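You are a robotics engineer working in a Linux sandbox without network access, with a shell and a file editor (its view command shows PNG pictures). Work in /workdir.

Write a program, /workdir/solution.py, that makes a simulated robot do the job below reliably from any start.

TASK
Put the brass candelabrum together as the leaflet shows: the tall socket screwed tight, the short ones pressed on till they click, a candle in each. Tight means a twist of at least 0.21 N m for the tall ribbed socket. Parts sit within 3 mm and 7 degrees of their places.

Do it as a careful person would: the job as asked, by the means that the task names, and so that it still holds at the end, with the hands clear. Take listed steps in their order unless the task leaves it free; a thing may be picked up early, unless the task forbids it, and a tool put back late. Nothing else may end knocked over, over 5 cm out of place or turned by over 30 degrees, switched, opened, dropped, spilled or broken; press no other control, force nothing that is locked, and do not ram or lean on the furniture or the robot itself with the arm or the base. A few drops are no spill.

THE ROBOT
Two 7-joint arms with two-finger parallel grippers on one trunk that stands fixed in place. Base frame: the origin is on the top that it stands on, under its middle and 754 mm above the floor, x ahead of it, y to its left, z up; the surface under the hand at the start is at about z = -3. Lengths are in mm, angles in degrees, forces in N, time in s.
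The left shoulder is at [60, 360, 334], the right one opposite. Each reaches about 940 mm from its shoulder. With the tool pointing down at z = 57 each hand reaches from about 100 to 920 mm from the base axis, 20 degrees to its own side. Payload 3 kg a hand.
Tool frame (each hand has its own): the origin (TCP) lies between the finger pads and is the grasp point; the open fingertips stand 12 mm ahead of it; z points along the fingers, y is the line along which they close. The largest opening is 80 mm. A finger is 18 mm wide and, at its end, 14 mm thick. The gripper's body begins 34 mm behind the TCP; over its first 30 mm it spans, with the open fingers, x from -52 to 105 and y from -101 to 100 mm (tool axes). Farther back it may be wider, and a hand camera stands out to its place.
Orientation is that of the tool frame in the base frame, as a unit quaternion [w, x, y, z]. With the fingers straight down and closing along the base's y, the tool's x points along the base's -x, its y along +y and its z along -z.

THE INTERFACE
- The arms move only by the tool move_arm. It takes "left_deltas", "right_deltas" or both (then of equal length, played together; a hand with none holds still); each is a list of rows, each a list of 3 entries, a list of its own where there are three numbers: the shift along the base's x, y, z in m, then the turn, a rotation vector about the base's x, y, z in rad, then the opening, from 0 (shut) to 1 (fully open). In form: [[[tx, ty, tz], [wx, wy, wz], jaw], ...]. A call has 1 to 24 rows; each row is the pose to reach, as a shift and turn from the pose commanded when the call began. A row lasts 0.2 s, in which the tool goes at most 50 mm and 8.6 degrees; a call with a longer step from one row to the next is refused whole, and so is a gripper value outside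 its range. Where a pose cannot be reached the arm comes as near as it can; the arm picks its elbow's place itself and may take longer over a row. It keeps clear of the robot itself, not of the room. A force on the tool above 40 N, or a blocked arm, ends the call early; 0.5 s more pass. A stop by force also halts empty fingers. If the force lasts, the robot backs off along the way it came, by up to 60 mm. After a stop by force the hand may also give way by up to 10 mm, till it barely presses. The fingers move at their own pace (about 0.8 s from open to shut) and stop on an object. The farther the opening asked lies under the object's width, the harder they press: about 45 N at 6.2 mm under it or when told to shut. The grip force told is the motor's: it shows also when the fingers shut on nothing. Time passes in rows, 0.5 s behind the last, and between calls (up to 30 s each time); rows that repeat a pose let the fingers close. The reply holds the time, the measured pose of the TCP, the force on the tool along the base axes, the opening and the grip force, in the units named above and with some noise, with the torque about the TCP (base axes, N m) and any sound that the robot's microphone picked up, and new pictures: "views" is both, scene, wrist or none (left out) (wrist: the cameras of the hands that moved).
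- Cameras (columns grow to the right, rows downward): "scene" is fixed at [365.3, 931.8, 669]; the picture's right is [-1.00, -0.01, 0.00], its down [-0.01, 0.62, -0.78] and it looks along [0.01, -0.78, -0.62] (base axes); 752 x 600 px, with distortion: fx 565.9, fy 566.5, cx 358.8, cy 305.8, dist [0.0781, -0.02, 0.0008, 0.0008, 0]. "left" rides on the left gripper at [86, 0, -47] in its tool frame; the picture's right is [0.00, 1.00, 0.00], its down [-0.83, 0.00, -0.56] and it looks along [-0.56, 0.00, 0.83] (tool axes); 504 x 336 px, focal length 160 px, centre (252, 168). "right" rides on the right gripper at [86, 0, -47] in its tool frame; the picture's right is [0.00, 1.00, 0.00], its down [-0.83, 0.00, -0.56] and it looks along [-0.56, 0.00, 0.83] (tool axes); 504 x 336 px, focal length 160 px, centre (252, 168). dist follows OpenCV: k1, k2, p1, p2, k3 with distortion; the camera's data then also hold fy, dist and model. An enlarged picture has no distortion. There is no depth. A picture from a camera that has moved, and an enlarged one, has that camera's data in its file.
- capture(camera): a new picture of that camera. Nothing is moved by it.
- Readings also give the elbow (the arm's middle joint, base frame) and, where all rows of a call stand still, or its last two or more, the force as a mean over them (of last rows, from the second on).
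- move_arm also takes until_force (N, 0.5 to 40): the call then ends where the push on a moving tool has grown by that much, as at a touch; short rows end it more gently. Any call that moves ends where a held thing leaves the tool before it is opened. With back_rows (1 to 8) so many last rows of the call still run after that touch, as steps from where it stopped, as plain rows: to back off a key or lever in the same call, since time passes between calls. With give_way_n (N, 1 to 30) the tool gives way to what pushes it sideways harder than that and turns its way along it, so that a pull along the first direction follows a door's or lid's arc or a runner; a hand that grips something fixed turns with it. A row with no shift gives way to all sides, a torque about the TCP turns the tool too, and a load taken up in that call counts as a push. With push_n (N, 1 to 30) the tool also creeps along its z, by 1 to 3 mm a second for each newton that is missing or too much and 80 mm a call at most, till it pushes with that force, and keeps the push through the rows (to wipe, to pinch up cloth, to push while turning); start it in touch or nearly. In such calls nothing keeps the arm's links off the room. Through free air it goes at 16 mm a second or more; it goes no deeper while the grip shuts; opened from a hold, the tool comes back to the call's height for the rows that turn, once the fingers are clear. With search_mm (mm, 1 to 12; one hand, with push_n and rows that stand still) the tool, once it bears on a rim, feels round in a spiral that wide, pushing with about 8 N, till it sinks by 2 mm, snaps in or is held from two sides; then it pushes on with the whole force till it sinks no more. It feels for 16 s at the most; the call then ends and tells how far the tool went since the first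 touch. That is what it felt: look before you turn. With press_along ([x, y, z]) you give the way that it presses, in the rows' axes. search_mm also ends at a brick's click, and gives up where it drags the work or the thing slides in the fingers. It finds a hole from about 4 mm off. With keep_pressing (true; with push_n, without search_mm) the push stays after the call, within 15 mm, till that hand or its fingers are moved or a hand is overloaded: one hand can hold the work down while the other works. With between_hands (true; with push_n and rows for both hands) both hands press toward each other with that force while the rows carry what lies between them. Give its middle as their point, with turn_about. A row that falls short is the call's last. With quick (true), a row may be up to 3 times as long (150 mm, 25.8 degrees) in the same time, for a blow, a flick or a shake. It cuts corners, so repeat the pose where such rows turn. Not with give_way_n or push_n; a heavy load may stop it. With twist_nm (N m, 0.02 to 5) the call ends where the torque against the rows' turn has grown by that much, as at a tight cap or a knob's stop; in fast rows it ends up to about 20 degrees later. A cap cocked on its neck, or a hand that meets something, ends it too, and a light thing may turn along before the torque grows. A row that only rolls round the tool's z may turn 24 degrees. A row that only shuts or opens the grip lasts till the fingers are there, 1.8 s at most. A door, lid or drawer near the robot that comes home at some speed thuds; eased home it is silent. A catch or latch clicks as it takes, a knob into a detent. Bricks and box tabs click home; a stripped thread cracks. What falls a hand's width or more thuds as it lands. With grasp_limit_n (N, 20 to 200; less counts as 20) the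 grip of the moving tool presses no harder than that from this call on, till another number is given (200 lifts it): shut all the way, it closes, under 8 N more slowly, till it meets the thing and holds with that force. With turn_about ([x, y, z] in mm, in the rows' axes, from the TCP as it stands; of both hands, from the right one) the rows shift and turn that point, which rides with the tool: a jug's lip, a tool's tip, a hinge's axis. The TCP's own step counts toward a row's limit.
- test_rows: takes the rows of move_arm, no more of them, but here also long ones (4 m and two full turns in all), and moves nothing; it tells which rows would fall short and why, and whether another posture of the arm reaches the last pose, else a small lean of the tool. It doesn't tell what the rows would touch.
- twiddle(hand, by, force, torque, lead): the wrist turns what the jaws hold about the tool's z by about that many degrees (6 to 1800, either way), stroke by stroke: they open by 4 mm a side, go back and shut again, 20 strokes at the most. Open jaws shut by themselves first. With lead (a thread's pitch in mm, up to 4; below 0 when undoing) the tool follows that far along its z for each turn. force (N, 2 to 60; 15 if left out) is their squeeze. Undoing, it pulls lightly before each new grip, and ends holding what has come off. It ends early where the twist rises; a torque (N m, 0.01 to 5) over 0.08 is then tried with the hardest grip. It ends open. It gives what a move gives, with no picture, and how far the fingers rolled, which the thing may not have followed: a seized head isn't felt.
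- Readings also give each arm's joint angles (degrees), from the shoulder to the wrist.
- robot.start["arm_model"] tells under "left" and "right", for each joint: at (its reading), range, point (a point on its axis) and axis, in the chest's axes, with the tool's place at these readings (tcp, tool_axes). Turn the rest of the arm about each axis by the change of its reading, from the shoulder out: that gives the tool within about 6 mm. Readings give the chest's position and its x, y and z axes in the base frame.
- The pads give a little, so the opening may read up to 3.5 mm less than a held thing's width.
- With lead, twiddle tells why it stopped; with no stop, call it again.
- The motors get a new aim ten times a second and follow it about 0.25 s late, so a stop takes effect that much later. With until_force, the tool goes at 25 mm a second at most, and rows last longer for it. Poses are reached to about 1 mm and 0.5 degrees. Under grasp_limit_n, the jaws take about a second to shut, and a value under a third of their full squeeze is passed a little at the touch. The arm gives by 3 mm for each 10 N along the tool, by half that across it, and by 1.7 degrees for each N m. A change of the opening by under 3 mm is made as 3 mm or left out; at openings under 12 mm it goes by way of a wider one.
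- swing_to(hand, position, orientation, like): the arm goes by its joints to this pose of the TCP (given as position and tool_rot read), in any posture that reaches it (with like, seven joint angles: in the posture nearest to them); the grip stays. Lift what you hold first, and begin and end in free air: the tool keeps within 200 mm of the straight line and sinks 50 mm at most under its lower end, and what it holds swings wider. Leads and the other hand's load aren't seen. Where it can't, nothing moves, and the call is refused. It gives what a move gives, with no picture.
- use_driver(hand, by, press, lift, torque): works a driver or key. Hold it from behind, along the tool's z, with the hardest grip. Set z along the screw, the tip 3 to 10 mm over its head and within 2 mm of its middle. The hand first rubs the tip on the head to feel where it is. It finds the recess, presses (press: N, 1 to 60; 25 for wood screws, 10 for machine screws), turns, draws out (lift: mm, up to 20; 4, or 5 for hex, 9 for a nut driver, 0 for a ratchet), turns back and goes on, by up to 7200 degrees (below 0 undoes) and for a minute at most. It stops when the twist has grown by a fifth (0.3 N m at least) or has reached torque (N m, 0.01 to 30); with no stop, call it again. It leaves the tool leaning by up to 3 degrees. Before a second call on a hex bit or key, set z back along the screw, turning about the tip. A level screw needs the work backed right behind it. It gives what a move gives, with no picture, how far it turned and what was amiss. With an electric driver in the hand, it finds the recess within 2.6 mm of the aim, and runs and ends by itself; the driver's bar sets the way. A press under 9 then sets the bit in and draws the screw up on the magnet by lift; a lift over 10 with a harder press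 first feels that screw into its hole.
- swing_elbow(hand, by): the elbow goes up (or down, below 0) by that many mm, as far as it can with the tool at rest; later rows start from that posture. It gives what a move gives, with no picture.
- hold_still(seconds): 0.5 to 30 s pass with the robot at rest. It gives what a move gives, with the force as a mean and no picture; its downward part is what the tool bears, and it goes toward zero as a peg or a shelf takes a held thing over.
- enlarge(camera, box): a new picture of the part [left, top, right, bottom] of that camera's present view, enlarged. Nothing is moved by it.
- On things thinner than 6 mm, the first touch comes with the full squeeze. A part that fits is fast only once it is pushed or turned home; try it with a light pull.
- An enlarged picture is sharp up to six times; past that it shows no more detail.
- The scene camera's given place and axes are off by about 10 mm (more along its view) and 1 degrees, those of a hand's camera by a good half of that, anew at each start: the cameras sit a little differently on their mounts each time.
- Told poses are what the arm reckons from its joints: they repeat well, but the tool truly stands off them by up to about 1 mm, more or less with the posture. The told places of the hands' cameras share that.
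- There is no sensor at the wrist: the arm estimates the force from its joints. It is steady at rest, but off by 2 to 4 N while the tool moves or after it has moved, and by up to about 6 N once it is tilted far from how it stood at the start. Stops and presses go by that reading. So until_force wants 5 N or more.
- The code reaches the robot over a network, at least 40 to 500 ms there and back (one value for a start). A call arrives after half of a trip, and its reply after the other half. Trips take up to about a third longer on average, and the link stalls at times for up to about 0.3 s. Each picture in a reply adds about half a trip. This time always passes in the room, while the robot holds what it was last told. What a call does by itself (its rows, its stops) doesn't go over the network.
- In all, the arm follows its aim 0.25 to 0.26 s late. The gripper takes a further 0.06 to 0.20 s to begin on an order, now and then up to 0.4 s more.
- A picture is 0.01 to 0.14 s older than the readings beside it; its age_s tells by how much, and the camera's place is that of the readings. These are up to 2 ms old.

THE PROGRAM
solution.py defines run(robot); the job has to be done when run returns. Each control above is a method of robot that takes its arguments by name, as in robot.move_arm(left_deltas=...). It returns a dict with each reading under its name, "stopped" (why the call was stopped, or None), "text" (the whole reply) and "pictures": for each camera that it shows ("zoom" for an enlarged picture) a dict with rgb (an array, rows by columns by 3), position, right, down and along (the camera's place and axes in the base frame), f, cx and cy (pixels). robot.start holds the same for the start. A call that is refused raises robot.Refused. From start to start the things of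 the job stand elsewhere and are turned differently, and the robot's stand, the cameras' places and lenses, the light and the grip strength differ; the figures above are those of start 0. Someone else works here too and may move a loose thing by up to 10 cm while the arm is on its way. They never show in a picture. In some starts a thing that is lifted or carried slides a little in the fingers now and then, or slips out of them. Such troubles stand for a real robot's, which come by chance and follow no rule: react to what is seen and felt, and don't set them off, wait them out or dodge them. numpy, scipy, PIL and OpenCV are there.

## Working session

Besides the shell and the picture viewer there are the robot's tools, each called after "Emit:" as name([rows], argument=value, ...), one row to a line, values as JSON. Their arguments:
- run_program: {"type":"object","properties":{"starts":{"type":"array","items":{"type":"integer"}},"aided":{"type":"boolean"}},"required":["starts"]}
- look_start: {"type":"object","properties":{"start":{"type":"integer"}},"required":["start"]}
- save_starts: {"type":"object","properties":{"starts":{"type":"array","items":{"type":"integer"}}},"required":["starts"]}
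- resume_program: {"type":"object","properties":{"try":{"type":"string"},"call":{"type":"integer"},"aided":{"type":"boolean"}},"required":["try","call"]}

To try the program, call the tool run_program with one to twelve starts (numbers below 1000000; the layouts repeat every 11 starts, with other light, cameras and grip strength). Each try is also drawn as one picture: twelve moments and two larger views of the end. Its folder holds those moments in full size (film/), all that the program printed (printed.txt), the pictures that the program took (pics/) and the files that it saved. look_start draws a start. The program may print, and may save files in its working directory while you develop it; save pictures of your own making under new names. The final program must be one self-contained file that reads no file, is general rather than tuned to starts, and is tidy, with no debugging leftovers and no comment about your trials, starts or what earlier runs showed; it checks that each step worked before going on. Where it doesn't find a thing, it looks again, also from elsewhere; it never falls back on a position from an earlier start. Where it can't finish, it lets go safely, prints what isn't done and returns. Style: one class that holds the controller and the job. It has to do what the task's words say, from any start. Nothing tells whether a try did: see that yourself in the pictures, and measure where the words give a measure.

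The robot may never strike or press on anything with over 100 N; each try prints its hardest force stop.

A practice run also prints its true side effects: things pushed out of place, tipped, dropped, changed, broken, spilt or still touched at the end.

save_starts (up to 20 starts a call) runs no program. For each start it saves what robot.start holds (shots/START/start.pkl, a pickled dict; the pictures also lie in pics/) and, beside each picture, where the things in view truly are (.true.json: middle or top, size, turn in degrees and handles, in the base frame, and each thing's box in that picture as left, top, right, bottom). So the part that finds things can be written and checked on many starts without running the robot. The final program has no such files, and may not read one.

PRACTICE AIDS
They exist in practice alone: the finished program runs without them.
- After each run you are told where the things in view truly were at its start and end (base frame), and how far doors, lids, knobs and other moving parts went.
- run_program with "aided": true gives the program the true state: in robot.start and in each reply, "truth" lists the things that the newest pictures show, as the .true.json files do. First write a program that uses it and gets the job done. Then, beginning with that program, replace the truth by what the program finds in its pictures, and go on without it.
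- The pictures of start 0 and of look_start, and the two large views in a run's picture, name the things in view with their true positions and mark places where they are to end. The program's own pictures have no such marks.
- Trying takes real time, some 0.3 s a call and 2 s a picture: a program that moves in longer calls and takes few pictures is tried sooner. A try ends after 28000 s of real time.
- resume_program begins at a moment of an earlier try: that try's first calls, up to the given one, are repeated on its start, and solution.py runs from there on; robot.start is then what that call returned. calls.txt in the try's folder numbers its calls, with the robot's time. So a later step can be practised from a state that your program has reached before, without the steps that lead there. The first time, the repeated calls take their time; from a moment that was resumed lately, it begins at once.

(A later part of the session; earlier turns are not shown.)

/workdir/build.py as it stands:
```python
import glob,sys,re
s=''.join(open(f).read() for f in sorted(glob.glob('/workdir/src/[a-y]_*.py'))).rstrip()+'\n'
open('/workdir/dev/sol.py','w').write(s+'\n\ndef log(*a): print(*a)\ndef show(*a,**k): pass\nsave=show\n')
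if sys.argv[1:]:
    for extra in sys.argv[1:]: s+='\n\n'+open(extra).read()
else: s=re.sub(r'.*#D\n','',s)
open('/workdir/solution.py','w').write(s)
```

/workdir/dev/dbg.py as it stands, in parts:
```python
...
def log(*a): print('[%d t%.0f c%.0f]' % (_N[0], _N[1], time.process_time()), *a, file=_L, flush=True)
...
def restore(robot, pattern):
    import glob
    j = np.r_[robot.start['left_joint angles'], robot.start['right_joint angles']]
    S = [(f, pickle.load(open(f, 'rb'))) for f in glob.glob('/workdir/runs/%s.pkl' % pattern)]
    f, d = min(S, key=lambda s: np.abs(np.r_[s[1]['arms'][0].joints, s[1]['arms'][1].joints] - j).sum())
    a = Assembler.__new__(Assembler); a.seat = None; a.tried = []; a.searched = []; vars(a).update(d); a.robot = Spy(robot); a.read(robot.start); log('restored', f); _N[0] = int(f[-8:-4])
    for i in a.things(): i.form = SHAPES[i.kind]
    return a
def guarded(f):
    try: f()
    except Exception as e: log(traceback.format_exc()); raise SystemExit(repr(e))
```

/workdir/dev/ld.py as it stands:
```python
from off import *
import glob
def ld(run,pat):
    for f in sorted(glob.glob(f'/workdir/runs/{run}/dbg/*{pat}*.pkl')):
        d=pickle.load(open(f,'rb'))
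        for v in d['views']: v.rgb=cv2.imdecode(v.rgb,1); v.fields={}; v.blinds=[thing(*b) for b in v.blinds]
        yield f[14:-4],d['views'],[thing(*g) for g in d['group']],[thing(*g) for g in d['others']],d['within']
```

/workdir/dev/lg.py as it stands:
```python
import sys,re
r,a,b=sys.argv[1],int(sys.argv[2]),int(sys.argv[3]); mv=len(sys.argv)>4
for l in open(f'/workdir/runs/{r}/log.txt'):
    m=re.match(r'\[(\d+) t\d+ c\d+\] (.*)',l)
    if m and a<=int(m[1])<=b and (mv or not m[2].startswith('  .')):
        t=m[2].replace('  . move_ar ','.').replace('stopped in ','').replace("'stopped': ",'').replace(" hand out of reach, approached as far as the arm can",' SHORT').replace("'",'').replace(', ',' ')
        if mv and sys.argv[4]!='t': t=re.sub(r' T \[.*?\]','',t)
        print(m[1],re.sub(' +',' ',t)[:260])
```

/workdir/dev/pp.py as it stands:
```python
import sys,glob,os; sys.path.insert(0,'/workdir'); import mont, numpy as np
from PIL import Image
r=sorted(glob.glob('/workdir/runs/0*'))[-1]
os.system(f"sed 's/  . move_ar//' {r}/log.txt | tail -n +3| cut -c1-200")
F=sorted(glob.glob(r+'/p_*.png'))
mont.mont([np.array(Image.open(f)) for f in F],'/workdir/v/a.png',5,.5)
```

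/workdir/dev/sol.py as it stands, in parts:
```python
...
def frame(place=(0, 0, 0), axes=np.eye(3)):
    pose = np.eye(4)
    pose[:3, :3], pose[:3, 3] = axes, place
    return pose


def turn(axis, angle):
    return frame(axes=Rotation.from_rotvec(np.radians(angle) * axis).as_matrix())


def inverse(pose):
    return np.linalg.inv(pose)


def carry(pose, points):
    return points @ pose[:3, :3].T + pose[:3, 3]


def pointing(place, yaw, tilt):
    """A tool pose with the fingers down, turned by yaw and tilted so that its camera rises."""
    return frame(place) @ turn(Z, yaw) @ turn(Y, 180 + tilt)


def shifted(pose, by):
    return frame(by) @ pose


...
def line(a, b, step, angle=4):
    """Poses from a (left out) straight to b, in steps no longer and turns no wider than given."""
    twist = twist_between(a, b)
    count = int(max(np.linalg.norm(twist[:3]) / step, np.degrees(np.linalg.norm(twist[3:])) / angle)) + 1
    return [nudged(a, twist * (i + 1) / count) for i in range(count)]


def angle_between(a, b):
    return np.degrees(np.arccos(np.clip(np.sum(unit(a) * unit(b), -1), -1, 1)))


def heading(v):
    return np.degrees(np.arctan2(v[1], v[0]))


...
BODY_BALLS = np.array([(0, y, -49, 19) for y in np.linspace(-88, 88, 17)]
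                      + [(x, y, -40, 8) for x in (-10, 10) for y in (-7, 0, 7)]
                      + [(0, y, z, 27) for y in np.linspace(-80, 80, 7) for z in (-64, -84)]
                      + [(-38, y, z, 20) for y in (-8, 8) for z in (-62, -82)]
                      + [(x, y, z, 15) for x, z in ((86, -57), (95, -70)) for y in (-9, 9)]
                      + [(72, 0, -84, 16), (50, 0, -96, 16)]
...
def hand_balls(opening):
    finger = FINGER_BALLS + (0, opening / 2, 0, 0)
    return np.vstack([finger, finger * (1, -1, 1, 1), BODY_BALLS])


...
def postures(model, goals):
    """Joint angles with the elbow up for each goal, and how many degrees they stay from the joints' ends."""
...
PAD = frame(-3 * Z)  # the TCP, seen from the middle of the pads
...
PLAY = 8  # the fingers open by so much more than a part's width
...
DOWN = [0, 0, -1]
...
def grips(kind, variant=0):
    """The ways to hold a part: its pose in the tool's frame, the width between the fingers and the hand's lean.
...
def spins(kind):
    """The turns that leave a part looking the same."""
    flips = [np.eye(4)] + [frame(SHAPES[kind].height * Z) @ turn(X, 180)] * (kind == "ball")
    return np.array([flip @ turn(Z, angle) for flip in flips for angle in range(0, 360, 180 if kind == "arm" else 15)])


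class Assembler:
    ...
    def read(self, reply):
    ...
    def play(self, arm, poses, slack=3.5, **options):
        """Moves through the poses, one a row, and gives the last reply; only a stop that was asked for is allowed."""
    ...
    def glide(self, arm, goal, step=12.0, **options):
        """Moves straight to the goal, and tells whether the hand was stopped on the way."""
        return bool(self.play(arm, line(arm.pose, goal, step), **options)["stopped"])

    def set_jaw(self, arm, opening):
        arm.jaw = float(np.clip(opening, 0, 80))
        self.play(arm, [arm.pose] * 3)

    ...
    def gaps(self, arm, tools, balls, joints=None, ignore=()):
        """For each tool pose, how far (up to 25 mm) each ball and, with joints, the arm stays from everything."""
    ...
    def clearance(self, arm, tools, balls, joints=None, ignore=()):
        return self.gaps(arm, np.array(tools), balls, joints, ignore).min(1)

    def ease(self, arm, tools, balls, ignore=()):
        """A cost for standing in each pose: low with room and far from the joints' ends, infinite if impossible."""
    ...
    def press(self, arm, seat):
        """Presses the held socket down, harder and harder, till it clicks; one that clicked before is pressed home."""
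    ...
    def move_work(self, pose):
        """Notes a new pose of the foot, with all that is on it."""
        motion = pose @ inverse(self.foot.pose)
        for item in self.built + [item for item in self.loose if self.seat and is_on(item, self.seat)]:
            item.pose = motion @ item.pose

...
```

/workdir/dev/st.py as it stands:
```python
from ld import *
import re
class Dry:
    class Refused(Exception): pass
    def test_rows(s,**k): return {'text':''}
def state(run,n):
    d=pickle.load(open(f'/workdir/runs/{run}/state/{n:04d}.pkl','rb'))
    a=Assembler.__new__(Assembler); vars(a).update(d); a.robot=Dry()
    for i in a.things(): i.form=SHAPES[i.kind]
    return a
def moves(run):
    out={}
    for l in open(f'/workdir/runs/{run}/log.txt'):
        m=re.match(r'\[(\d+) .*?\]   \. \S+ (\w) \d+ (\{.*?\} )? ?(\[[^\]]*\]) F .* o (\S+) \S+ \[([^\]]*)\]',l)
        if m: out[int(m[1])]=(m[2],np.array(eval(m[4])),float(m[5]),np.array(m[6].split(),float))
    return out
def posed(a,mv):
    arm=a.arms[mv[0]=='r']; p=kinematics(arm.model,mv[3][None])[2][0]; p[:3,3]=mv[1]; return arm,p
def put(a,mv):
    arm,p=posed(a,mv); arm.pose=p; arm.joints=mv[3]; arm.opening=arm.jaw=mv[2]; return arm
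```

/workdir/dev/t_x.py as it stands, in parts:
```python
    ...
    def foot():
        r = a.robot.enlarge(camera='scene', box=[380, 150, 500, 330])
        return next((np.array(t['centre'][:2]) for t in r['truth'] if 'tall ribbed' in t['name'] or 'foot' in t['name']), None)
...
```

```bash
cd /workdir && grep -c thud runs/030_start28/log.txt; python3 dev/lg.py 027_start40 1099 1116 m | cut -c1-170; cat runs/027_start40/pics/000_scene.json 2>/dev/null | head -c 600; ls runs/027_start40/state | tr '\n' ' '
```

```text
1
1099 .r 3 [288.2 45.3 181.4] F [-1.1 -0.3 -2.6] o 29.4 23.1 [ 18 0 42 144 0 36 -175] 
1100 .r 5 [288.1 45.3 176.4] F [-3.2 0.1 -1.4] o 29.4 23.4 [ 19 1 42 144 -2 36 -173] 
1100 off [-0.1 0. 13.61 -0.29 -0.31 -0.05]
1101 .r 8 {until_force: 7} [288.1 45.3 169.3] F [-2.6 -1.0 -2.1] o 29.4 23.2 [ 18 3 42 144 -3 35 -172] {row 7 (right hand): touch}
1101 end [-0.1 0. 6.51 -0.04 0.21 -0.05]
1102 .r 6 {push_n: 10 press_along: [0 0 -1]} [288.4 45.7 167.8] F [-4.4 -4.7 8.9] o 29.4 22.2 [ 18 3 42 144 -3 35 -172] 
1103 .r 6 {push_n: 14 press_along: [0 0 -1]} [289.3 46.6 165.4] F [-3.7 -4.5 13.2] o 29.1 22.7 [ 19 4 42 143 -4 34 -172] 
1104 .r 6 {push_n: 18 press_along: [0 0 -1]} [289.1 46.7 162.4] F [-5.6 -4.1 15.8] o 29.1 23.3 [ 19 4 42 144 -5 34 -171] {heard: snap}
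1105 .r 6 {push_n: 22 press_along: [0 0 -1]} [289.1 46.7 162.3] F [-5.0 -7.7 21.8] o 29.1 23.5 [ 19 4 41 144 -5 34 -171] 
1106 .r 6 {push_n: 3 press_along: [0 0 -1]} [289.0 46.7 162.4] F [-0.6 -0.3 1.5] o 29.1 23.1 [ 19 4 42 144 -5 33 -171] 
1107 .r 3 [289.0 46.6 162.3] F [-2.9 0.6 -3.2] o 38.0 0.0 [ 19 4 41 144 -5 33 -171] 
1108 .r 4 [287.9 45.6 189.5] F [-1.3 -0.5 -2.1] o 38.0 0.1 [ 19 -1 42 143 1 38 -175] 
1110 .r 3 [314.4 26.7 189.5] F [-2.7 -0.4 -0.6] o 38.0 0.0 [ 17 -2 40 144 2 37 -179] 
1113 .r 6 [261.2 63.9 189.5] F [-0.9 0.0 -1.9] o 38.0 0.1 [ 21 0 44 142 0 38 -170] 
1115 .r 3 [288.9 46.2 189.3] F [-1.8 1.5 -1.4] o 38.0 0.1 [ 19 -1 42 143 1 38 -175] 
1115 check short socket 0.81 [-4. -1.51 0.49 -2.28 1.6 0.01]
1115 ===== short socket
{"position": [95.9, -556.1, 722.6], "right": [0.8987, -0.4385, 0.0], "down": [-0.3421, -0.7012, -0.6255], "along": [0.2743, 0.5622, -0.7802], "f": 816.5, "cx": 358.8, "cy": 305.8, "fy": 817.4, "dist": [0.0781, -0.02, 0.0008, 0.0008, 0], "model": "radial", "age_s": 0.122}0081.pkl 0117.pkl 0156.pkl 0192.pkl 0228.pkl 0261.pkl 0365.pkl 0402.pkl 0438.pkl 0471.pkl 0496.pkl 0532.pkl 0624.pkl 0672.pkl 0746.pkl 0866.pkl 1022.pkl 1115.pkl 1127.pkl 1179.pkl 1189.pkl 1240.pkl 1249.pkl 1301.pkl 1310.pkl 1360.pkl 1369.pkl 1422.pkl 1431.pkl 1456.pkl 1465.pkl 1520.pkl 1529.pkl 
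```

```bash
cd /workdir/dev && cat > q4.py <<'E'
from st import *
a=state('027_start40',1115); a.tried=[]
a.move_work(shifted(a.foot.pose,(-3.7,-1.0,0)))
s=a.built[-1]; print(s.kind,s.pose[:3,3]); arm=a.arms[1]
for lean in (0,15,-15,10,-10):
    T=np.array([pointing(carry(s.pose,30*Z),y,lean)@PAD for y in range(0,360,15)])
    print(lean,dict(zip(range(0,360,15),a.ease(arm,T,hand_balls(38),[s]).round(1).tolist())))
E
python3 q4.py
```

```text
short socket [288.81  46.35 129.97]
0 {0: 2.1, 15: inf, 30: inf, 45: inf, 60: 1.4, 75: 1.3, 90: 1.2, 105: 1.2, 120: 1.1, 135: 1.1, 150: 1.0, 165: 1.0, 180: 1.5, 195: inf, 210: inf, 225: inf, 240: 0.9, 255: 1.4, 270: inf, 285: inf, 300: inf, 315: inf, 330: 1.7, 345: 1.6}
15 {0: 1.4, 15: inf, 30: inf, 45: inf, 60: inf, 75: 1.2, 90: 1.2, 105: 1.2, 120: 1.2, 135: 1.1, 150: 1.1, 165: 1.3, 180: inf, 195: inf, 210: inf, 225: 1.2, 240: 1.1, 255: inf, 270: inf, 285: 2.8, 300: 1.8, 315: 1.6, 330: 1.5, 345: 1.5}
-15 {0: inf, 15: inf, 30: inf, 45: 1.7, 60: 1.6, 75: 1.5, 90: 1.3, 105: 1.2, 120: 1.1, 135: 1.0, 150: 0.9, 165: 0.9, 180: 0.8, 195: inf, 210: inf, 225: inf, 240: inf, 255: 1.2, 270: 2.9, 285: inf, 300: inf, 315: inf, 330: 3.9, 345: 2.2}
10 {0: 1.5, 15: inf, 30: inf, 45: inf, 60: 1.6, 75: 1.2, 90: 1.2, 105: 1.2, 120: 1.1, 135: 1.1, 150: 1.1, 165: 1.1, 180: inf, 195: inf, 210: inf, 225: 1.3, 240: 1.0, 255: 2.2, 270: inf, 285: inf, 300: 2.4, 315: 1.7, 330: 1.6, 345: 1.5}
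-10 {0: inf, 15: inf, 30: inf, 45: 1.8, 60: 1.5, 75: 1.4, 90: 1.3, 105: 1.2, 120: 1.1, 135: 1.1, 150: 1.0, 165: 0.9, 180: 0.9, 195: inf, 210: inf, 225: inf, 240: 1.2, 255: 1.3, 270: 3.6, 285: inf, 300: inf, 315: inf, 330: 2.4, 345: 1.8}
```

```bash
cd /workdir && cat > dev/t_x.py <<'E'
def run(robot):
    a = restore(robot, '027_start40/state/1115'); arm = a.arms[1]
    a.move_work(shifted(a.foot.pose, (-3.7, -1.0, 0)))
    seat = a.built[-1]; a.seat = seat; down = dict(press_along=DOWN)
    def T(tag):
        r = a.robot.capture(camera='right')
        log('R T', tag, [(t['centre'], t['tilt']) for t in r.get('truth', []) if 'short s' in t['name'] and t['centre'][2] > 100 or 'foot' in t['name']])
    def pic():
        r = a.robot.enlarge(camera='right', box=[162, 150, 342, 270]); cv2.imwrite('p_%04d.png' % _N[0], r['pictures']['zoom']['rgb'][..., ::-1])
    def clings():
        home = arm.pose; s = a.glide(arm, shifted(home, 5 * Z), 0.6, until_force=5); a.glide(arm, home, 2); log('R clings', s); pic(); return s
    def cure():
        pic()
        if not clings(): return True
        for k in range(3):
            for j in range(4): a.play(arm, [arm.pose] * 24, push_n=25 if j else 12, **down)
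            a.play(arm, [arm.pose] * 8, push_n=1, **down)
            if not clings(): return True
    def go():
        p = carry(seat.pose, 30 * Z); yaw = 140
        for name, lean, n in (('tip', 0, 8), ('lean', 15, 14), ('lean', -15, 14), ('up', 0, 20)):
            for k in range(n):
                yaw = 140 - 7 * (k % 7)
                pose = pointing(p, yaw, lean) @ PAD
                arm.jaw = 40
                if arm.pose[2, 3] > pose[2, 3] + 15: a.glide(arm, shifted(pose, 30 * Z))
                a.glide(arm, pose, 4); a.set_jaw(arm, 0); o0 = arm.opening
                r = a.play(arm, line(arm.pose, shifted(arm.pose, 9 * Z), 0.5))
                a.glide(arm, shifted(pose, -Z), 1.5, until_force=7); z1 = arm.pose[2, 3] - pose[2, 3]; seat.caught = False
                if name == 'tip':
                    a.set_jaw(arm, 39); a.glide(arm, shifted(arm.pose, 28 * Z), 8); a.set_jaw(arm, 0)
                    a.glide(arm, shifted(arm.pose, -20 * Z), 2, until_force=6)
                    if k < 2: pic()
                z2 = arm.pose[2, 3]
                try: a.press(arm, seat)
                except RuntimeError as e: log('R', e)
                o, q = arm.opening, arm.pose
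                if name == 'tip':
                    a.glide(arm, shifted(arm.pose, 12 * Z), 4); log('R', name, k, r.get('heard'), '%.1f %.1f' % (z1, z2 - q[2, 3])); a.set_jaw(arm, 40); T(name)
                    continue
                a.set_jaw(arm, o + 9); short = o + 9 - arm.opening
                log('R', name, k, r.get('heard'), '%.1f %.1f' % (z1, z2 - q[2, 3]), o0, o, 'short %.1f shift %.1f' % (short, np.linalg.norm((arm.pose - q)[:2, 3])))
                if k % 3 == 2: T(name)
                if short > 0.4 and not cure(): return
    guarded(go)
def save(*a): pass
E
python3 build.py dev/dbg.py dev/t_x.py
```

```text
(no output)
```

Emit:
resume_program(try="027_start40", call=1115, aided=true)

```text
start 40: the program crashed; ended at 3106 s after 739 calls; force stops 49, the hardest at 50 N; side effects: branch cup2 is still touched; picture: runs/031_start40/film.png
truly, at the start (base frame, mm): candelabrum foot middle [250.0, 138.0, 83.0], turned 114.0 degrees; brass ball middle [124.0, 507.0, 12.0], turned 19.0 degrees; curved arm middle [380.0, 406.0, 20.0], turned -91.0 degrees; curved arm middle [314.0, 365.0, 20.0], turned -97.0 degrees; short candle middle [371.0, -60.0, 55.0], turned -91.0 degrees; drip pan middle [224.0, 364.0, 10.0], turned 86.0 degrees; short candle middle [370.0, -112.0, 55.0], turned -91.0 degrees; drip pan middle [158.0, 426.0, 10.0], turned -176.0 degrees; short candle middle [370.0, -164.0, 55.0], turned -91.0 degrees; drip pan middle [169.0, 296.0, 10.0], turned 149.0 degrees; short candle middle [369.0, -216.0, 55.0], turned -91.0 degrees; drip pan middle [129.0, -135.0, 8.0], turned -19.0 degrees; short candle middle [369.0, -268.0, 55.0], turned -91.0 degrees; tall ribbed socket middle [317.0, -83.0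, 22.0], turned -106.0 degrees; short socket middle [275.0, -153.0, 25.0], turned -91.0 degrees; short socket middle [312.0, -232.0, 20.0], turned 99.0 degrees
truly, at the end (base frame, mm): candelabrum foot middle [251.0, 124.0, 83.0], turned 110.0 degrees; tall column middle [252.0, 124.0, 60.0], turned -126.0 degrees; brass ball middle [251.0, 124.0, 142.0], turned -33.0 degrees; curved arm middle [251.0, 124.0, 126.0], turned -66.0 degrees; curved arm middle [251.0, 124.0, 110.0], turned -159.0 degrees; drip pan middle [344.0, 160.0, 116.0], turned -141.0 degrees; short candle middle [370.0, -60.0, 55.0], turned -91.0 degrees; drip pan middle [158.0, 87.0, 116.0], turned -27.0 degrees; short candle middle [370.0, -112.0, 55.0], turned -91.0 degrees; drip pan middle [211.0, 215.0, 132.0], turned -139.0 degrees; short candle middle [369.0, -164.0, 55.0], turned -91.0 degrees; drip pan middle [291.0, 33.0, 132.0], turned -85.0 degrees; short candle middle [369.0, -216.0, 55.0], turned -91.0 degrees; drip pan middle [250.0, 124.0, 162.0], turned -38.0 degrees; short candle middle [368.0, -268.0, 55.0], turned -91.0 degrees; tall ribbed socket middle [251.0, 124.0, 188.0], turned -81.0 degrees
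RuntimeError('stopped in row 18 (right hand): the held thing left the tool; the commanded pose is now the measured one')
```

```bash
cd /workdir && python3 dev/pp.py | grep -v "^\[[0-9]* t[0-9]* c[0-9]*\]  [lr]" | cut -d']' -f2-
```

```text
 R tip 0 pop 6.0 6.2
 R T tip [([248.0, 137.0, 83.0], 0)]
 R stopped in row 7 (right hand): the force on the tool passed its limit at 42 N (the readings are from after the stop); the commanded pose is now the measured one
 R tip 1 None 2.6 2.8
 R T tip [([248.0, 137.0, 83.0], 0)]
 R stopped in row 5 (right hand): the force on the tool passed its limit at 41 N (the readings are from after the stop); the commanded pose is now the measured one
 R tip 2 None 3.0 1.8
 R T tip [([248.0, 137.0, 83.0], 0)]
 R stopped in row 7 (right hand): the force on the tool passed its limit at 42 N (the readings are from after the stop); the commanded pose is now the measured one
 R tip 3 None 2.5 2.2
 R T tip [([248.0, 137.0, 83.0], 0)]
 R stopped in row 10 (right hand): the force on the tool passed its limit at 42 N (the readings are from after the stop); the commanded pose is now the measured one
 R tip 4 None 4.0 3.5
 R T tip [([248.0, 137.0, 83.0], 0)]
 R stopped in row 7 (right hand): the force on the tool passed its limit at 41 N (the readings are from after the stop); the commanded pose is now the measured one
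 R tip 5 None 2.3 2.1
 R T tip [([248.0, 137.0, 83.0], 0)]
 R stopped in row 9 (right hand): the force on the tool passed its limit at 45 N (the readings are from after the stop); the commanded pose is now the measured one
 R tip 6 None 3.5 3.1
 R T tip [([247.0, 136.0, 83.0], 0)]
 R tip 7 pop 8.3 6.5
 R T tip [([247.0, 136.0, 83.0], 0)]
 R lean 0 pop 8.3 8.6 29.1 29.1 short -0.1 shift 0.0
 R stopped in row 9 (right hand): the force on the tool passed its limit at 43 N (the readings are from after the stop); the commanded pose is now the measured one
 R lean 1 None 3.2 5.5 29.6 29.6 short -0.1 shift 0.1
 R the short socket does not click
 R lean 2 None 1.6 14.1 29.9 29.9 short -0.1 shift 0.3
 R T lean [([247.0, 136.0, 83.0], 0)]
 R the short socket does not click
 R lean 3 None 1.3 13.8 29.9 29.6 short -0.1 shift 0.0
 R stopped in row 4 (right hand): the force on the tool passed its limit at 42 N (the readings are from after the stop); the commanded pose is now the measured one
 R lean 4 None 0.2 4.5 29.1 29.1 short 0.1 shift 0.0
 R the short socket does not click
 R lean 5 None 2.4 6.2 29.6 29.1 short 0.1 shift 0.0
 R T lean [([247.0, 135.0, 83.0], 0)]
 R the short socket does not click
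 R lean 6 pop 3.0 5.4 29.6 29.1 short 0.1 shift 1.1
 R lean 7 None 3.1 6.1 30.2 29.9 short -0.1 shift 0.1
 R lean 8 pop 5.6 7.2 29.1 29.1 short 0.1 shift 0.2
 R T lean [([247.0, 135.0, 83.0], 0)]
 R lean 9 pop 5.6 5.7 29.6 29.1 short -0.1 shift 1.5
 R lean 10 pop 4.7 5.2 29.9 29.9 short 0.2 shift 0.8
 R lean 11 pop 5.7 5.7 29.9 29.9 short -0.1 shift 0.2
 R T lean [([247.0, 135.0, 83.0], 0)]
 R lean 12 pop 5.6 9.1 29.6 29.4 short -0.1 shift 0.0
 R the short socket does not click
 R lean 13 None 0.2 3.7 29.1 29.1 short 0.1 shift 1.3
 R stopped in row 4 (right hand): the force on the tool passed its limit at 43 N (the readings are from after the stop); the commanded pose is now the measured one
 R lean 0 None 3.4 15.9 29.9 29.9 short -0.1 shift 0.2
 R stopped in row 2 (right hand): the force on the tool passed its limit at 42 N (the readings are from after the stop); the commanded pose is now the measured one
 R lean 1 None 2.6 5.6 29.4 29.1 short 0.1 shift 0.0
 R stopped in row 7 (right hand): the force on the tool passed its limit at 42 N (the readings are from after the stop); the commanded pose is now the measured one
 R lean 2 None 2.8 15.4 29.6 29.4 short -0.1 shift 0.1
 R T lean [([248.0, 133.0, 83.0], 0)]
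 R the short socket does not click
 R lean 3 None 3.1 15.8 29.9 29.6 short -0.1 shift 0.1
 R the short socket does not click
 R lean 4 None 2.0 5.9 29.9 29.9 short -0.1 shift 0.0
 R the short socket does not click
 R lean 5 None 0.5 13.1 29.9 29.6 short 0.1 shift 0.2
 R T lean [([247.0, 132.0, 83.0], 0)]
 R the short socket does not click
 R lean 6 None -0.2 12.4 29.4 29.1 short -0.1 shift 0.2
 R stopped in row 4 (right hand): the force on the tool passed its limit at 44 N (the readings are from after the stop); the commanded pose is now the measured one
 R lean 7 None 0.6 13.6 30.2 29.9 short 0.2 shift 0.1
 R the short socket does not click
 R lean 8 None 3.4 6.1 29.4 29.1 short 0.1 shift 0.1
 R T lean [([248.0, 131.0, 83.0], 0)]
 R stopped in row 8 (right hand): the force on the tool passed its limit at 42 N (the readings are from after the stop); the commanded pose is now the measured one
 R lean 9 None 1.7 3.9 29.6 29.1 short -0.1 shift 0.0
 R the short socket does not click
 R lean 10 None 3.5 15.7 29.9 29.1 short -0.1 shift 0.1
 R the short socket does not click
 R lean 11 None 0.1 12.9 30.4 29.9 short -0.1 shift 0.1
 R T lean [([249.0, 129.0, 83.0], 0)]
 R stopped in row 5 (right hand): the force on the tool passed its limit at 43 N (the readings are from after the stop); the commanded pose is now the measured one
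 R lean 12 None 1.6 3.8 29.6 29.6 short 0.1 shift 0.1
 R stopped in row 8 (right hand): the force on the tool passed its limit at 43 N (the readings are from after the stop); the commanded pose is now the measured one
 R lean 13 None 2.3 14.7 29.1 25.5 short 0.2 shift 0.8
 R stopped in row 5 (right hand): the force on the tool passed its limit at 47 N (the readings are from after the stop); the commanded pose is now the measured one
 R up 0 None 2.1 6.1 29.4 29.1 short 0.1 shift 0.0
 R stopped in row 4 (right hand): the force on the tool passed its limit at 43 N (the readings are from after the stop); the commanded pose is now the measured one
 R up 1 None 3.4 1.1 29.4 28.9 short -0.1 shift 0.0
 R stopped in row 10 (right hand): the force on the tool passed its limit at 42 N (the readings are from after the stop); the commanded pose is now the measured one
 R up 2 None 3.3 0.9 29.4 28.9 short -0.1 shift 0.0
 R T up [([249.0, 128.0, 83.0], 0)]
 R stopped in row 7 (right hand): the force on the tool passed its limit at 44 N (the readings are from after the stop); the commanded pose is now the measured one
 R up 3 None 4.1 1.5 29.4 28.9 short -0.1 shift 0.0
 R stopped in row 5 (right hand): the force on the tool passed its limit at 43 N (the readings are from after the stop); the commanded pose is now the measured one
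 R up 4 None 2.5 6.6 29.4 28.9 short 0.2 shift 0.0
 R the short socket does not click
 R up 5 None 2.9 7.5 29.4 28.9 short -0.1 shift 0.1
 R T up [([248.0, 127.0, 83.0], 0)]
 R stopped in row 8 (right hand): the force on the tool passed its limit at 42 N (the readings are from after the stop); the commanded pose is now the measured one
 R up 6 None 2.0 16.4 29.1 28.9 short 0.2 shift 0.1
 R stopped in row 6 (right hand): the force on the tool passed its limit at 44 N (the readings are from after the stop); the commanded pose is now the measured one
 R up 7 None 0.5 5.0 30.2 29.1 short -0.1 shift 0.0
 R stopped in row 4 (right hand): the force on the tool passed its limit at 43 N (the readings are from after the stop); the commanded pose is now the measured one
 R up 8 None 3.3 8.0 29.1 28.9 short 0.2 shift 0.0
 R T up [([250.0, 128.0, 83.0], 0)]
 R stopped in row 5 (right hand): the force on the tool passed its limit at 43 N (the readings are from after the stop); the commanded pose is now the measured one
 R up 9 None 3.4 7.9 29.1 28.9 short 0.2 shift 0.0
 R stopped in row 8 (right hand): the force on the tool passed its limit at 43 N (the readings are from after the stop); the commanded pose is now the measured one
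 R up 10 None 3.2 7.1 29.1 21.6 short -0.3 shift 0.3
 R the short socket does not click
 R up 11 None 3.8 8.5 29.6 26.8 short -0.1 shift 0.3
 R T up [([249.0, 125.0, 83.0], 0)]
 R stopped in row 6 (right hand): the force on the tool passed its limit at 42 N (the readings are from after the stop); the commanded pose is now the measured one
 R up 12 None 9.7 14.1 28.1 0.0 short -0.9 shift 0.2
 Traceback (most recent call last):
  File "solution.py", line 1731, in guarded
    try: f()
         ~^^
  File "solution.py", line 1762, in go
    r = a.play(arm, line(arm.pose, shifted(arm.pose, 9 * Z), 0.5))
  File "solution.py", line 705, in play
    raise RuntimeError(stop)
RuntimeError: stopped in row 18 (right hand): the held thing left the tool; the commanded pose is now the measured one
```

```bash
cd /workdir && python3 dev/lg.py 031_start40 1115 1134 t | cut -c1-190; grep -B13 "R tip 7" runs/031_start40/log.txt | sed 's/  . move_ar//' | cut -c1-200
```

```text
1116 .r 24 [288.6 45.9 192.7] F [0.3 0.3 -1.6] T [0.12 0.15 0.11] o 41.1 0.0 [ 18 -2 42 143 3 38 -81] 
1117 .r 8 [288.5 46.8 163.3] F [-1.8 -2.1 -1.8] T [0.36 -0.15 0.27] o 41.1 0.1 [ 19 4 42 144 -5 34 -76] 
1118 .r 3 [288.4 46.5 163.6] F [-2.3 -3.2 0.3] T [0.19 -0.05 0.24] o 29.4 22.8 [ 18 4 42 144 -4 34 -76] 
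1119 .r 19 [288.3 46.1 171.8] F [-2.5 1.1 -2.1] T [0.21 -0.17 0.16] o 29.4 22.8 [ 18 2 42 144 -2 35 -78] {heard: pop}
1120 .r 7 {until_force: 7} [288.6 46.1 169.0] F [-1.8 1.0 -1.3] T [0.12 -0.12 0.21] o 29.4 22.8 [ 18 3 42 144 -3 35 -77] {row 5 (right hand): touch}
1121 .r 3 [288.7 47.2 170.1] F [-3.0 0.5 -2.7] T [0.19 -0.26 0.13] o 39.5 0.1 [ 19 3 42 143 -4 35 -76] 
1122 .r 4 [288.9 46.9 198.5] F [-2.4 -0.3 -3.4] T [0.12 -0.16 0.0] o 39.5 0.1 [ 19 -2 42 143 2 39 -80] 
1123 .r 3 [288.9 46.9 198.4] F [-2.4 -0.3 -3.4] T [0.12 -0.16 0.01] o 0.0 16.5 [ 19 -2 42 143 2 39 -80] 
1124 .r 11 {until_force: 6} [289.0 47.2 188.5] F [-1.6 -1.2 -1.1] T [0.27 -0.07 0.24] o 0.0 15.8 [ 19 0 42 143 0 38 -79] {row 8 (right hand): touch}
1126 .r 6 {push_n: 10 press_along: [0 0 -1]} [288.7 47.3 187.3] F [-2.4 -3.7 9.5] T [0.21 0.07 0.25] o 0.0 16.1 [ 19 0 42 143 -1 37 -79] 
1127 .r 6 {push_n: 14 press_along: [0 0 -1]} [289.2 47.5 186.2] F [-4.0 -2.5 14.1] T [-0.01 -0.01 0.25] o 0.0 16.4 [ 19 0 42 143 -1 37 -79] 
1128 .r 6 {push_n: 18 press_along: [0 0 -1]} [289.4 47.4 182.2] F [-6.1 -6.7 17.5] T [0.04 -0.02 0.17] o 0.0 15.7 [ 19 1 42 143 -2 37 -78] {heard: snap}
1129 .r 6 {push_n: 22 press_along: [0 0 -1]} [289.4 47.3 182.1] F [-6.1 -6.1 22.3] T [0.06 -0.01 0.2] o 0.0 16.6 [ 19 1 42 143 -2 37 -78] 
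1130 .r 6 {push_n: 3 press_along: [0 0 -1]} [289.3 47.2 182.3] F [-3.8 -1.7 3.9] T [0.18 -0.13 0.2] o 0.0 15.7 [ 19 1 42 143 -2 37 -78] 
1131 .r 4 [288.4 47.2 192.9] F [-1.4 0.4 -2.8] T [0.05 -0.1 0.17] o 0.0 16.5 [ 19 -1 42 143 1 38 -80] 
1131 R tip 0 pop 6.0 6.2
1132 .r 3 [288.4 47.2 192.8] F [-1.4 0.5 -2.8] T [0.05 -0.09 0.16] o 40.0 0.2 [ 19 -1 42 143 1 38 -80] 
1133 R T tip [([248.0 137.0 83.0] 0)]
1134 .r 2 [288.7 46.1 192.8] F [-1.6 0.1 -0.8] T [0.08 -0.11 0.12] o 40.0 0.0 [ 19 -1 42 143 2 38 -74] 
[1263 t2006 c2]  r 3  [288.4, 46.2, 163.1] F [-2.5, -0.1, -1.5] T [0.13, -0.27, 0.19] o 29.4 23.3 [ 21   4  40 144  -4  33 -76] 
[1264 t2011 c2]  r 19  [288.6, 46.1, 170.5] F [-4.6, -5.0, -5.9] T [0.08, -0.09, 0.02] o 29.4 23.2 [ 21   2  40 144  -2  34 -77] {'heard': 'pop'}
[1265 t2012 c2]  r 6 {'until_force': 7} [288.1, 46.5, 171.3] F [-4.7, -0.5, -3.8] T [0.13, -0.19, 0.11] o 29.4 22.6 [ 21   2  40 144  -2  34 -77] {'stopped': 'stopped in row 2 (right hand): touch'}
[1266 t2013 c2]  r 3  [288.3, 46.7, 171.4] F [-3.5, 0.3, -2.5] T [0.18, -0.26, 0.12] o 39.5 0.1 [ 21   2  40 144  -2  35 -77] 
[1267 t2014 c2]  r 4  [288.6, 46.3, 200.0] F [-2.0, -1.0, -2.8] T [0.19, -0.27, 0.05] o 39.5 0.1 [ 21  -3  40 143   3  39 -81] 
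[1268 t2016 c2]  r 3  [288.7, 46.5, 199.3] F [-1.3, -0.6, -3.2] T [0.18, -0.17, 0.19] o 0.0 16.3 [ 21  -2  40 143   3  39 -81] 
[1269 t2018 c2]  r 11 {'until_force': 6} [288.7, 46.5, 188.9] F [-3.2, 0.1, -1.8] T [0.03, -0.25, 0.17] o 0.0 16.2 [ 21  -1  40 143   1  37 -80] {'stopped': 'stopped in row 8 (right hand): touch'}
[1270 t2020 c2]  r 6 {'push_n': 10, 'press_along': [0, 0, -1]} [288.7, 46.7, 187.1] F [-3.1, -1.6, 8.5] T [0.06, -0.09, 0.22] o 0.0 16.6 [ 21   0  40 143   1  37 -79] 
[1271 t2022 c2]  r 6 {'push_n': 14, 'press_along': [0, 0, -1]} [288.7, 46.5, 186.1] F [-3.1, -1.2, 13.4] T [-0.08, -0.06, 0.17] o 0.0 17.4 [ 21   0  40 143   0  37 -79] 
[1272 t2024 c2]  r 6 {'push_n': 18, 'press_along': [0, 0, -1]} [288.9, 46.9, 182.3] F [-6.1, -7.4, 19.9] T [-0.05, -0.16, 0.26] o 0.0 16.3 [ 21   0  40 143   0  36 -79] {'heard': 'snap'}
[1273 t2026 c2]  r 6 {'push_n': 22, 'press_along': [0, 0, -1]} [289.0, 46.9, 182.3] F [-5.2, -5.5, 21.7] T [-0.04, -0.15, 0.28] o 0.0 16.7 [ 21   0  40 143   0  36 -79] 
[1274 t2027 c2]  r 6 {'push_n': 3, 'press_along': [0, 0, -1]} [288.9, 46.5, 182.4] F [-1.9, 0.2, 3.3] T [0.11, -0.28, 0.26] o 0.0 16.5 [ 21   0  40 144   0  36 -79] 
[1275 t2029 c2]  r 4  [288.8, 46.0, 192.5] F [-2.5, 1.2, -2.6] T [0.05, -0.27, 0.0] o 0.0 16.2 [ 21  -1  40 143   2  38 -80] 
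[1275 t2029 c2] R tip 7 pop 8.3 6.5
```

View /workdir/v/a.png

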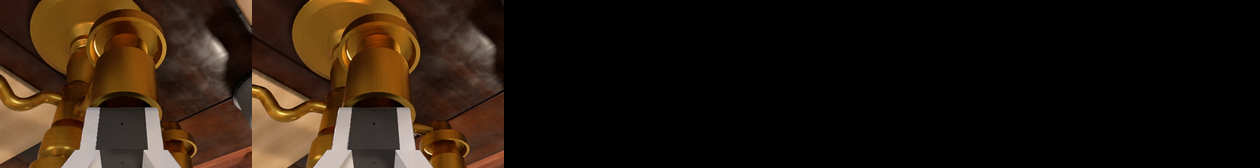

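```bash
cd /workdir/dev && cat > q5.py <<'E'
from st import *
a=state('027_start23',1175); a.tried=[]
it=[i for i in a.loose if i.kind=='short socket'][0]
ways=[w for v in range(25) for w in grips(it.kind,v)]
spun=it.pose@spins(it.kind)
T=[];W=[]
for w in ways:
    t=spun@inverse(w.pose); lev=np.linalg.norm((t-spun@frame(it.form.middle))[:,:2,3],axis=1)
    ok=(angle_between(t[:,:3,2],-Z)<66)&(lev<25)&~(w.skew&(spun[:,2,1]<.97))
    if ok.any():
        g=a.clearance(a.arms[0],t[ok],hand_balls(w.width+PLAY),ignore=[it])
        for x,y in zip(t[ok],g):
            if y>-3: T.append(x);W.append((w,y))
T=np.array(T); print(len(T))
for arm in a.arms:
    j,s=postures(arm.model,T); g=a.gaps(arm,T,BODY_BALLS,j,[it]); n=len(BODY_BALLS)
    sc=np.minimum(np.minimum(s,g[:,n:].min(1)),[w[1] for w in W])
    for k in np.argsort(-sc)[:6]: print(arm.name,'hand %.1f'%W[k][1],'skew',W[k][0].skew,'spare %.1f'%s[k],j[k].round(),'links',g[k,n:].round(),T[k,:3,2],T[k,:3,1])
print(a.arms[0].model.range)
E
python3 q5.py | cut -c1-250
cd ..; cat > dev/t_x.py <<'E'
def run(robot):
    a = restore(robot, '027_start24/state/03*'); arm = a.arms[1]; arm.jaw = 38.8; _N[0] = 401
    def pic():
        r = a.robot.enlarge(camera='right', box=[162, 150, 342, 270]); cv2.imwrite('p_%04d.png' % _N[0], r['pictures']['zoom']['rgb'][..., ::-1])
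    def go():
        z = arm.pose[2, 3]; pic()
        for k in range(14):
            a.play(arm, [arm.pose] * 24, push_n=12 if k < 5 else 24, press_along=[0, 0, 1])
            if arm.pose[2, 3] > z + 12: break
        pic()
    guarded(go)
def save(*a): pass
E
python3 build.py dev/dbg.py dev/t_x.py; ls runs/027_start24/state | head -12 | tr '\n' ' '
```

```text
190
left hand 0.1 skew True spare 41.6 [ 33.  57.  50. 119.  61.  10.  40.] links [25. 25. 25. 25. 25. 25. 25. 25. 25. 25.] [-0.61 -0.47 -0.64] [-0.61  0.79  0.  ]
left hand 0.0 skew True spare 40.3 [ 32.  59.  52. 120.  62.   8.  39.] links [25. 25. 25. 25. 25. 25. 25. 25. 25. 25.] [-0.6  -0.49 -0.63] [-0.63  0.78  0.  ]
left hand -0.2 skew True spare 43.5 [ 39.  53.  46. 120.  55.  10.  49.] links [25. 25. 25. 25. 25. 25. 22. 25. 25. 25.] [-0.57 -0.41 -0.71] [-0.59  0.81  0.  ]
left hand -0.4 skew True spare 39.8 [ 37.  54.  48. 121.  55.   7.  50.] links [25. 25. 25. 25. 25. 25. 21. 25. 25. 25.] [-0.55 -0.43 -0.71] [-0.62  0.79  0.  ]
left hand -0.8 skew True spare 42.4 [  54.   44.   32.  121.   38.    9. -105.] links [25. 25. 25. 25. 25. 25. 22. 25. 25. 25.] [-0.41 -0.29 -0.87] [ 0.59 -0.81 -0.  ]
left hand -0.9 skew True spare 35.2 [ 29.  63.  56. 121.  60.   2.  40.] links [25. 25. 25. 25. 25. 25. 25. 25. 25. 25.] [-0.58 -0.51 -0.64] [-0.66  0.75  0.  ]
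right hand 0.1 skew True spare 6.9 [ 54.  20.   8. 167.  23.  43.  -1.] links [25. 25. 25. 25. 25. 25. 25. 25. 25. 25.] [-0.61 -0.47 -0.64] [-0.61  0.79  0.  ]
right hand 0.0 skew True spare 7.2 [ 54.  20.   7. 167.  22.  44.  -0.] links [25. 25. 25. 25. 25. 25. 25. 25. 25. 25.] [-0.6  -0.49 -0.63] [-0.63  0.78  0.  ]
right hand -0.1 skew True spare 3.5 [108.  17.  -9. 171. -28.  37.   2.] links [25. 25. 25. 25. 25. 25. 10. 19. 25. 25.] [ 0.41 -0.57 -0.71] [-0.81 -0.59 -0.  ]
right hand -0.2 skew True spare 3.4 [ 54.  17.   9. 171.  28.  37.  -2.] links [25. 25. 25. 25. 25. 25. 25. 25. 25. 25.] [-0.57 -0.41 -0.71] [-0.59  0.81  0.  ]
right hand -0.4 skew True spare 3.2 [ 56.  17.   9. 171.  27.  37.  -2.] links [25. 25. 25. 25. 25. 25. 25. 25. 25. 25.] [-0.55 -0.43 -0.71] [-0.62  0.79  0.  ]
right hand -0.9 skew True spare 6.5 [111.  20.  -8. 167. -25.  43.   1.] links [25. 25. 25. 25. 25. 25. 24. 25. 25. 25.] [ 0.47 -0.61 -0.64] [-0.79 -0.61 -0.  ]
[[-164.  164.]
 [ -99.   99.]
 [-164.  164.]
 [   6.  174.]
 [-164.  164.]
 [ -33.  179.]
 [-209.  119.]]
0083.pkl 0092.pkl 0120.pkl 0161.pkl 0196.pkl 0231.pkl 0285.pkl 0322.pkl 0436.pkl 0560.pkl 0587.pkl 0705.pkl 
```

Emit:
resume_program(try="027_start24", call=401, aided=true)

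```text
start 24: the program ran to its end; ended at 789 s after 6 calls; force stops 0; side effects: none; picture: runs/032_start24/film.png
truly, at the start (base frame, mm): candelabrum foot middle [226.0, -7.0, 87.0], turned 156.0 degrees; tall column middle [311.0, 377.0, 44.0], turned -95.0 degrees; brass ball middle [218.0, 454.0, 17.0], turned 176.0 degrees; curved arm middle [437.0, 266.0, 24.0], turned -95.0 degrees; curved arm middle [375.0, 271.0, 24.0], turned -95.0 degrees; drip pan middle [204.0, 222.0, 14.0], turned -122.0 degrees; short candle middle [393.0, -198.0, 59.0], turned -95.0 degrees; drip pan middle [303.0, 227.0, 14.0], turned -95.0 degrees; short candle middle [388.0, -250.0, 59.0], turned -95.0 degrees; drip pan middle [232.0, 363.0, 14.0], turned 169.0 degrees; short candle middle [384.0, -302.0, 59.0], turned -95.0 degrees; drip pan middle [278.0, 137.0, 11.0], turned -147.0 degrees; short candle middle [379.0, -354.0, 59.0], turned -95.0 degrees; drip pan middle [193.0, -250.0, 14.0], turned 73.0 degrees; short candle middle [375.0, -406.0, 59.0], turned -95.0 degrees; tall ribbed socket middle [328.0, -212.0, 26.0], turned -173.0 degrees
truly, at the end (base frame, mm): candelabrum foot middle [225.0, -7.0, 87.0], turned 156.0 degrees; tall column middle [225.0, -7.0, 64.0], turned -31.0 degrees; brass ball middle [225.0, -8.0, 146.0], turned 3.0 degrees; curved arm middle [225.0, -8.0, 130.0], turned -113.0 degrees; curved arm middle [225.0, -7.0, 114.0], turned -24.0 degrees; drip pan middle [225.0, -8.0, 165.0], turned -102.0 degrees; short candle middle [393.0, -198.0, 59.0], turned -95.0 degrees; drip pan middle [303.0, 227.0, 14.0], turned -95.0 degrees; short candle middle [388.0, -250.0, 59.0], turned -95.0 degrees; drip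 pan middle [232.0, 363.0, 14.0], turned 169.0 degrees; short candle middle [384.0, -302.0, 59.0], turned -95.0 degrees; drip pan middle [278.0, 137.0, 11.0], turned -147.0 degrees; short candle middle [379.0, -354.0, 59.0], turned -95.0 degrees; drip pan middle [193.0, -250.0, 14.0], turned 73.0 degrees; short candle middle [375.0, -406.0, 59.0], turned -95.0 degrees; tall ribbed socket middle [225.0, -7.0, 192.0], turned -114.0 degrees
```

```bash
cd /workdir && python3 dev/pp.py
```

```text
[403 t772 c1]  r 24 {'push_n': 12, 'press_along': [0, 0, 1]} [227.5, -9.8, 211.8] F [9.1, -0.6, -11.9] T [-0.23, -0.02, -0.06] o 37.4 0.0 [ 37 -18  29 155  12  43  -5] 
[404 t777 c1]  r 24 {'push_n': 12, 'press_along': [0, 0, 1]} [227.5, -9.8, 211.7] F [8.9, -0.8, -12.0] T [-0.26, -0.04, -0.07] o 37.4 0.1 [ 37 -18  29 155  12  43  -5] 
[405 t783 c1]  r 24 {'push_n': 12, 'press_along': [0, 0, 1]} [227.5, -9.8, 211.7] F [8.9, -0.9, -12.0] T [-0.22, -0.02, -0.07] o 37.4 0.1 [ 37 -18  29 155  12  43  -5] 
[406 t788 c1]  r 24 {'push_n': 12, 'press_along': [0, 0, 1]} [226.1, -7.7, 297.1] F [1.2, 1.8, -1.5] T [-0.32, 0.21, -0.07] o 38.7 0.0 [ 38 -27  26 149  13  58  -7] 
```

View /workdir/v/a.png

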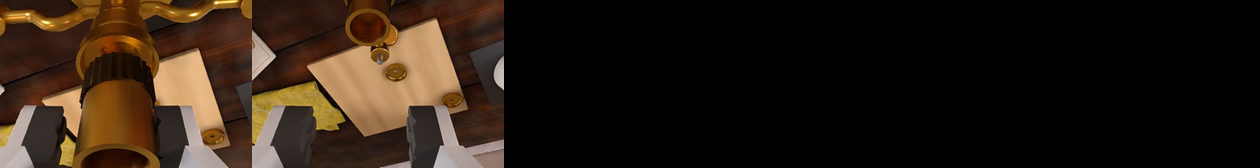

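```bash
cd /workdir; cat > dev/t_x.py <<'E'
def run(robot):
    a = restore(robot, '027_start24/state/03*'); arm = a.arms[1]; arm.jaw = 38.8; _N[0] = 401
    def T():
        r = a.robot.capture(camera='scene')
        log('R T', [(t['name'], t['centre'], t['yaw']) for t in r.get('truth', []) if 'tall r' in t['name'] or 'foot' in t['name']])
    def go():
        for k in range(12):
            a.read(a.robot.hold_still(seconds=5))
            if arm.opening > 38.2: break
        else: return
        T()
        home = pointing((225.7, -7, 211.7), heading(-arm.pose[:3, 0]), 0)
        for k in range(6):
            a.glide(arm, home @ turn(Z, 7 * k), 3); a.set_jaw(arm, 0)
            begin = arm.pose
            a.play(arm, line(arm.pose, begin @ turn(Z, -40), 1, 4))
            a.play(arm, line(arm.pose, begin @ turn(Z, 30), 1, 3), twist_nm=(0.15, 0.25)[k % 2], grasp_limit_n=20)
            a.play(arm, [arm.pose] * 5, grasp_limit_n=200)
            a.set_jaw(arm, arm.opening + 9); T()
    guarded(go)
def save(*a): pass
E
python3 build.py dev/dbg.py dev/t_x.py
```

```text
(no output)
```

Emit:
resume_program(try="027_start24", call=401, aided=true)

```text
start 24: the program ran to its end; ended at 835 s after 12 calls; force stops 0; side effects: branch cup0 is still touched; picture: runs/033_start24/film.png
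truly, at the start (base frame, mm): candelabrum foot middle [226.0, -7.0, 87.0], turned 156.0 degrees; tall column middle [311.0, 377.0, 44.0], turned -95.0 degrees; brass ball middle [218.0, 454.0, 17.0], turned 176.0 degrees; curved arm middle [437.0, 266.0, 24.0], turned -95.0 degrees; curved arm middle [375.0, 271.0, 24.0], turned -95.0 degrees; drip pan middle [204.0, 222.0, 14.0], turned -122.0 degrees; short candle middle [393.0, -198.0, 59.0], turned -95.0 degrees; drip pan middle [303.0, 227.0, 14.0], turned -95.0 degrees; short candle middle [388.0, -250.0, 59.0], turned -95.0 degrees; drip pan middle [232.0, 363.0, 14.0], turned 169.0 degrees; short candle middle [384.0, -302.0, 59.0], turned -95.0 degrees; drip pan middle [278.0, 137.0, 11.0], turned -147.0 degrees; short candle middle [379.0, -354.0, 59.0], turned -95.0 degrees; drip pan middle [193.0, -250.0, 14.0], turned 73.0 degrees; short candle middle [375.0, -406.0, 59.0], turned -95.0 degrees; tall ribbed socket middle [328.0, -212.0, 26.0], turned -173.0 degrees
truly, at the end (base frame, mm): candelabrum foot middle [225.0, -7.0, 87.0], turned 156.0 degrees; tall column middle [225.0, -6.0, 64.0], turned -31.0 degrees; brass ball middle [225.0, -7.0, 146.0], turned 3.0 degrees; curved arm middle [225.0, -7.0, 130.0], turned -113.0 degrees; curved arm middle [225.0, -6.0, 114.0], turned -24.0 degrees; drip pan middle [225.0, -7.0, 165.0], turned -101.0 degrees; short candle middle [393.0, -198.0, 59.0], turned -95.0 degrees; drip pan middle [303.0, 227.0, 14.0], turned -95.0 degrees; short candle middle [388.0, -250.0, 59.0], turned -95.0 degrees; drip pan middle [232.0, 363.0, 14.0], turned 169.0 degrees; short candle middle [384.0, -302.0, 59.0], turned -95.0 degrees; drip pan middle [278.0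, 137.0, 11.0], turned -147.0 degrees; short candle middle [379.0, -354.0, 59.0], turned -95.0 degrees; drip pan middle [193.0, -250.0, 14.0], turned 73.0 degrees; short candle middle [375.0, -406.0, 59.0], turned -95.0 degrees; tall ribbed socket middle [225.0, -7.0, 192.0], turned -114.0 degrees
```

```bash
cd /workdir && python3 dev/lg.py 033_start24 0 1000 t | sed 's/\[ [0-9][0-9] -.*[0-9]\] //' | cut -c1-200
```

```text
0 {OPENBLAS_NUM_THREADS: 1 OMP_NUM_THREADS: 1}
0 restored /workdir/runs/027_start24/state/0322.pkl
402  . hold_st r 0 {seconds: 5} [228.7 -9.0 211.6] F [8.7 -3.6 1.2] T [-0.09 -0.06 0.03] o 37.1 0.0 
403  . hold_st r 0 {seconds: 5} [228.6 -9.0 211.6] F [8.3 -3.6 1.1] T [-0.12 -0.06 -0.01] o 37.1 0.0 
404  . hold_st r 0 {seconds: 5} [228.6 -9.0 211.6] F [8.1 -3.6 1.1] T [-0.11 -0.07 -0.03] o 37.1 0.1 
405  . hold_st r 0 {seconds: 5} [228.5 -9.0 211.6] F [7.8 -3.6 1.1] T [-0.13 -0.08 -0.05] o 37.1 0.0 
406  . hold_st r 0 {seconds: 5} [228.4 -9.0 211.6] F [7.7 -3.6 1.2] T [-0.12 -0.08 -0.08] o 37.1 0.1 
407  . hold_st r 0 {seconds: 5} [228.4 -9.0 211.6] F [7.4 -3.5 1.1] T [-0.12 -0.08 -0.07] o 37.1 0.1 
408  . hold_st r 0 {seconds: 5} [228.4 -9.0 211.6] F [7.2 -3.4 1.0] T [-0.13 -0.08 -0.04] o 37.1 0.1 
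409  . hold_st r 0 {seconds: 5} [228.3 -9.0 211.6] F [7.1 -3.4 0.9] T [-0.11 -0.08 -0.04] o 37.4 0.1 
410  . hold_st r 0 {seconds: 5} [228.3 -8.9 211.6] F [6.8 -3.4 1.1] T [-0.13 -0.11 -0.02] o 37.4 0.0 
411  . hold_st r 0 {seconds: 5} [227.8 -8.8 211.6] F [6.7 -3.2 1.2] T [-0.11 -0.09 -0.05] o 37.4 0.0 
412  . hold_st r 0 {seconds: 5} [227.8 -8.8 211.6] F [6.5 -3.2 1.2] T [-0.13 -0.09 -0.03] o 37.4 0.0 
413  . hold_st r 0 {seconds: 5} [227.7 -8.8 211.6] F [6.3 -3.0 1.2] T [-0.12 -0.1 -0.06] o 37.4 0.0 
```

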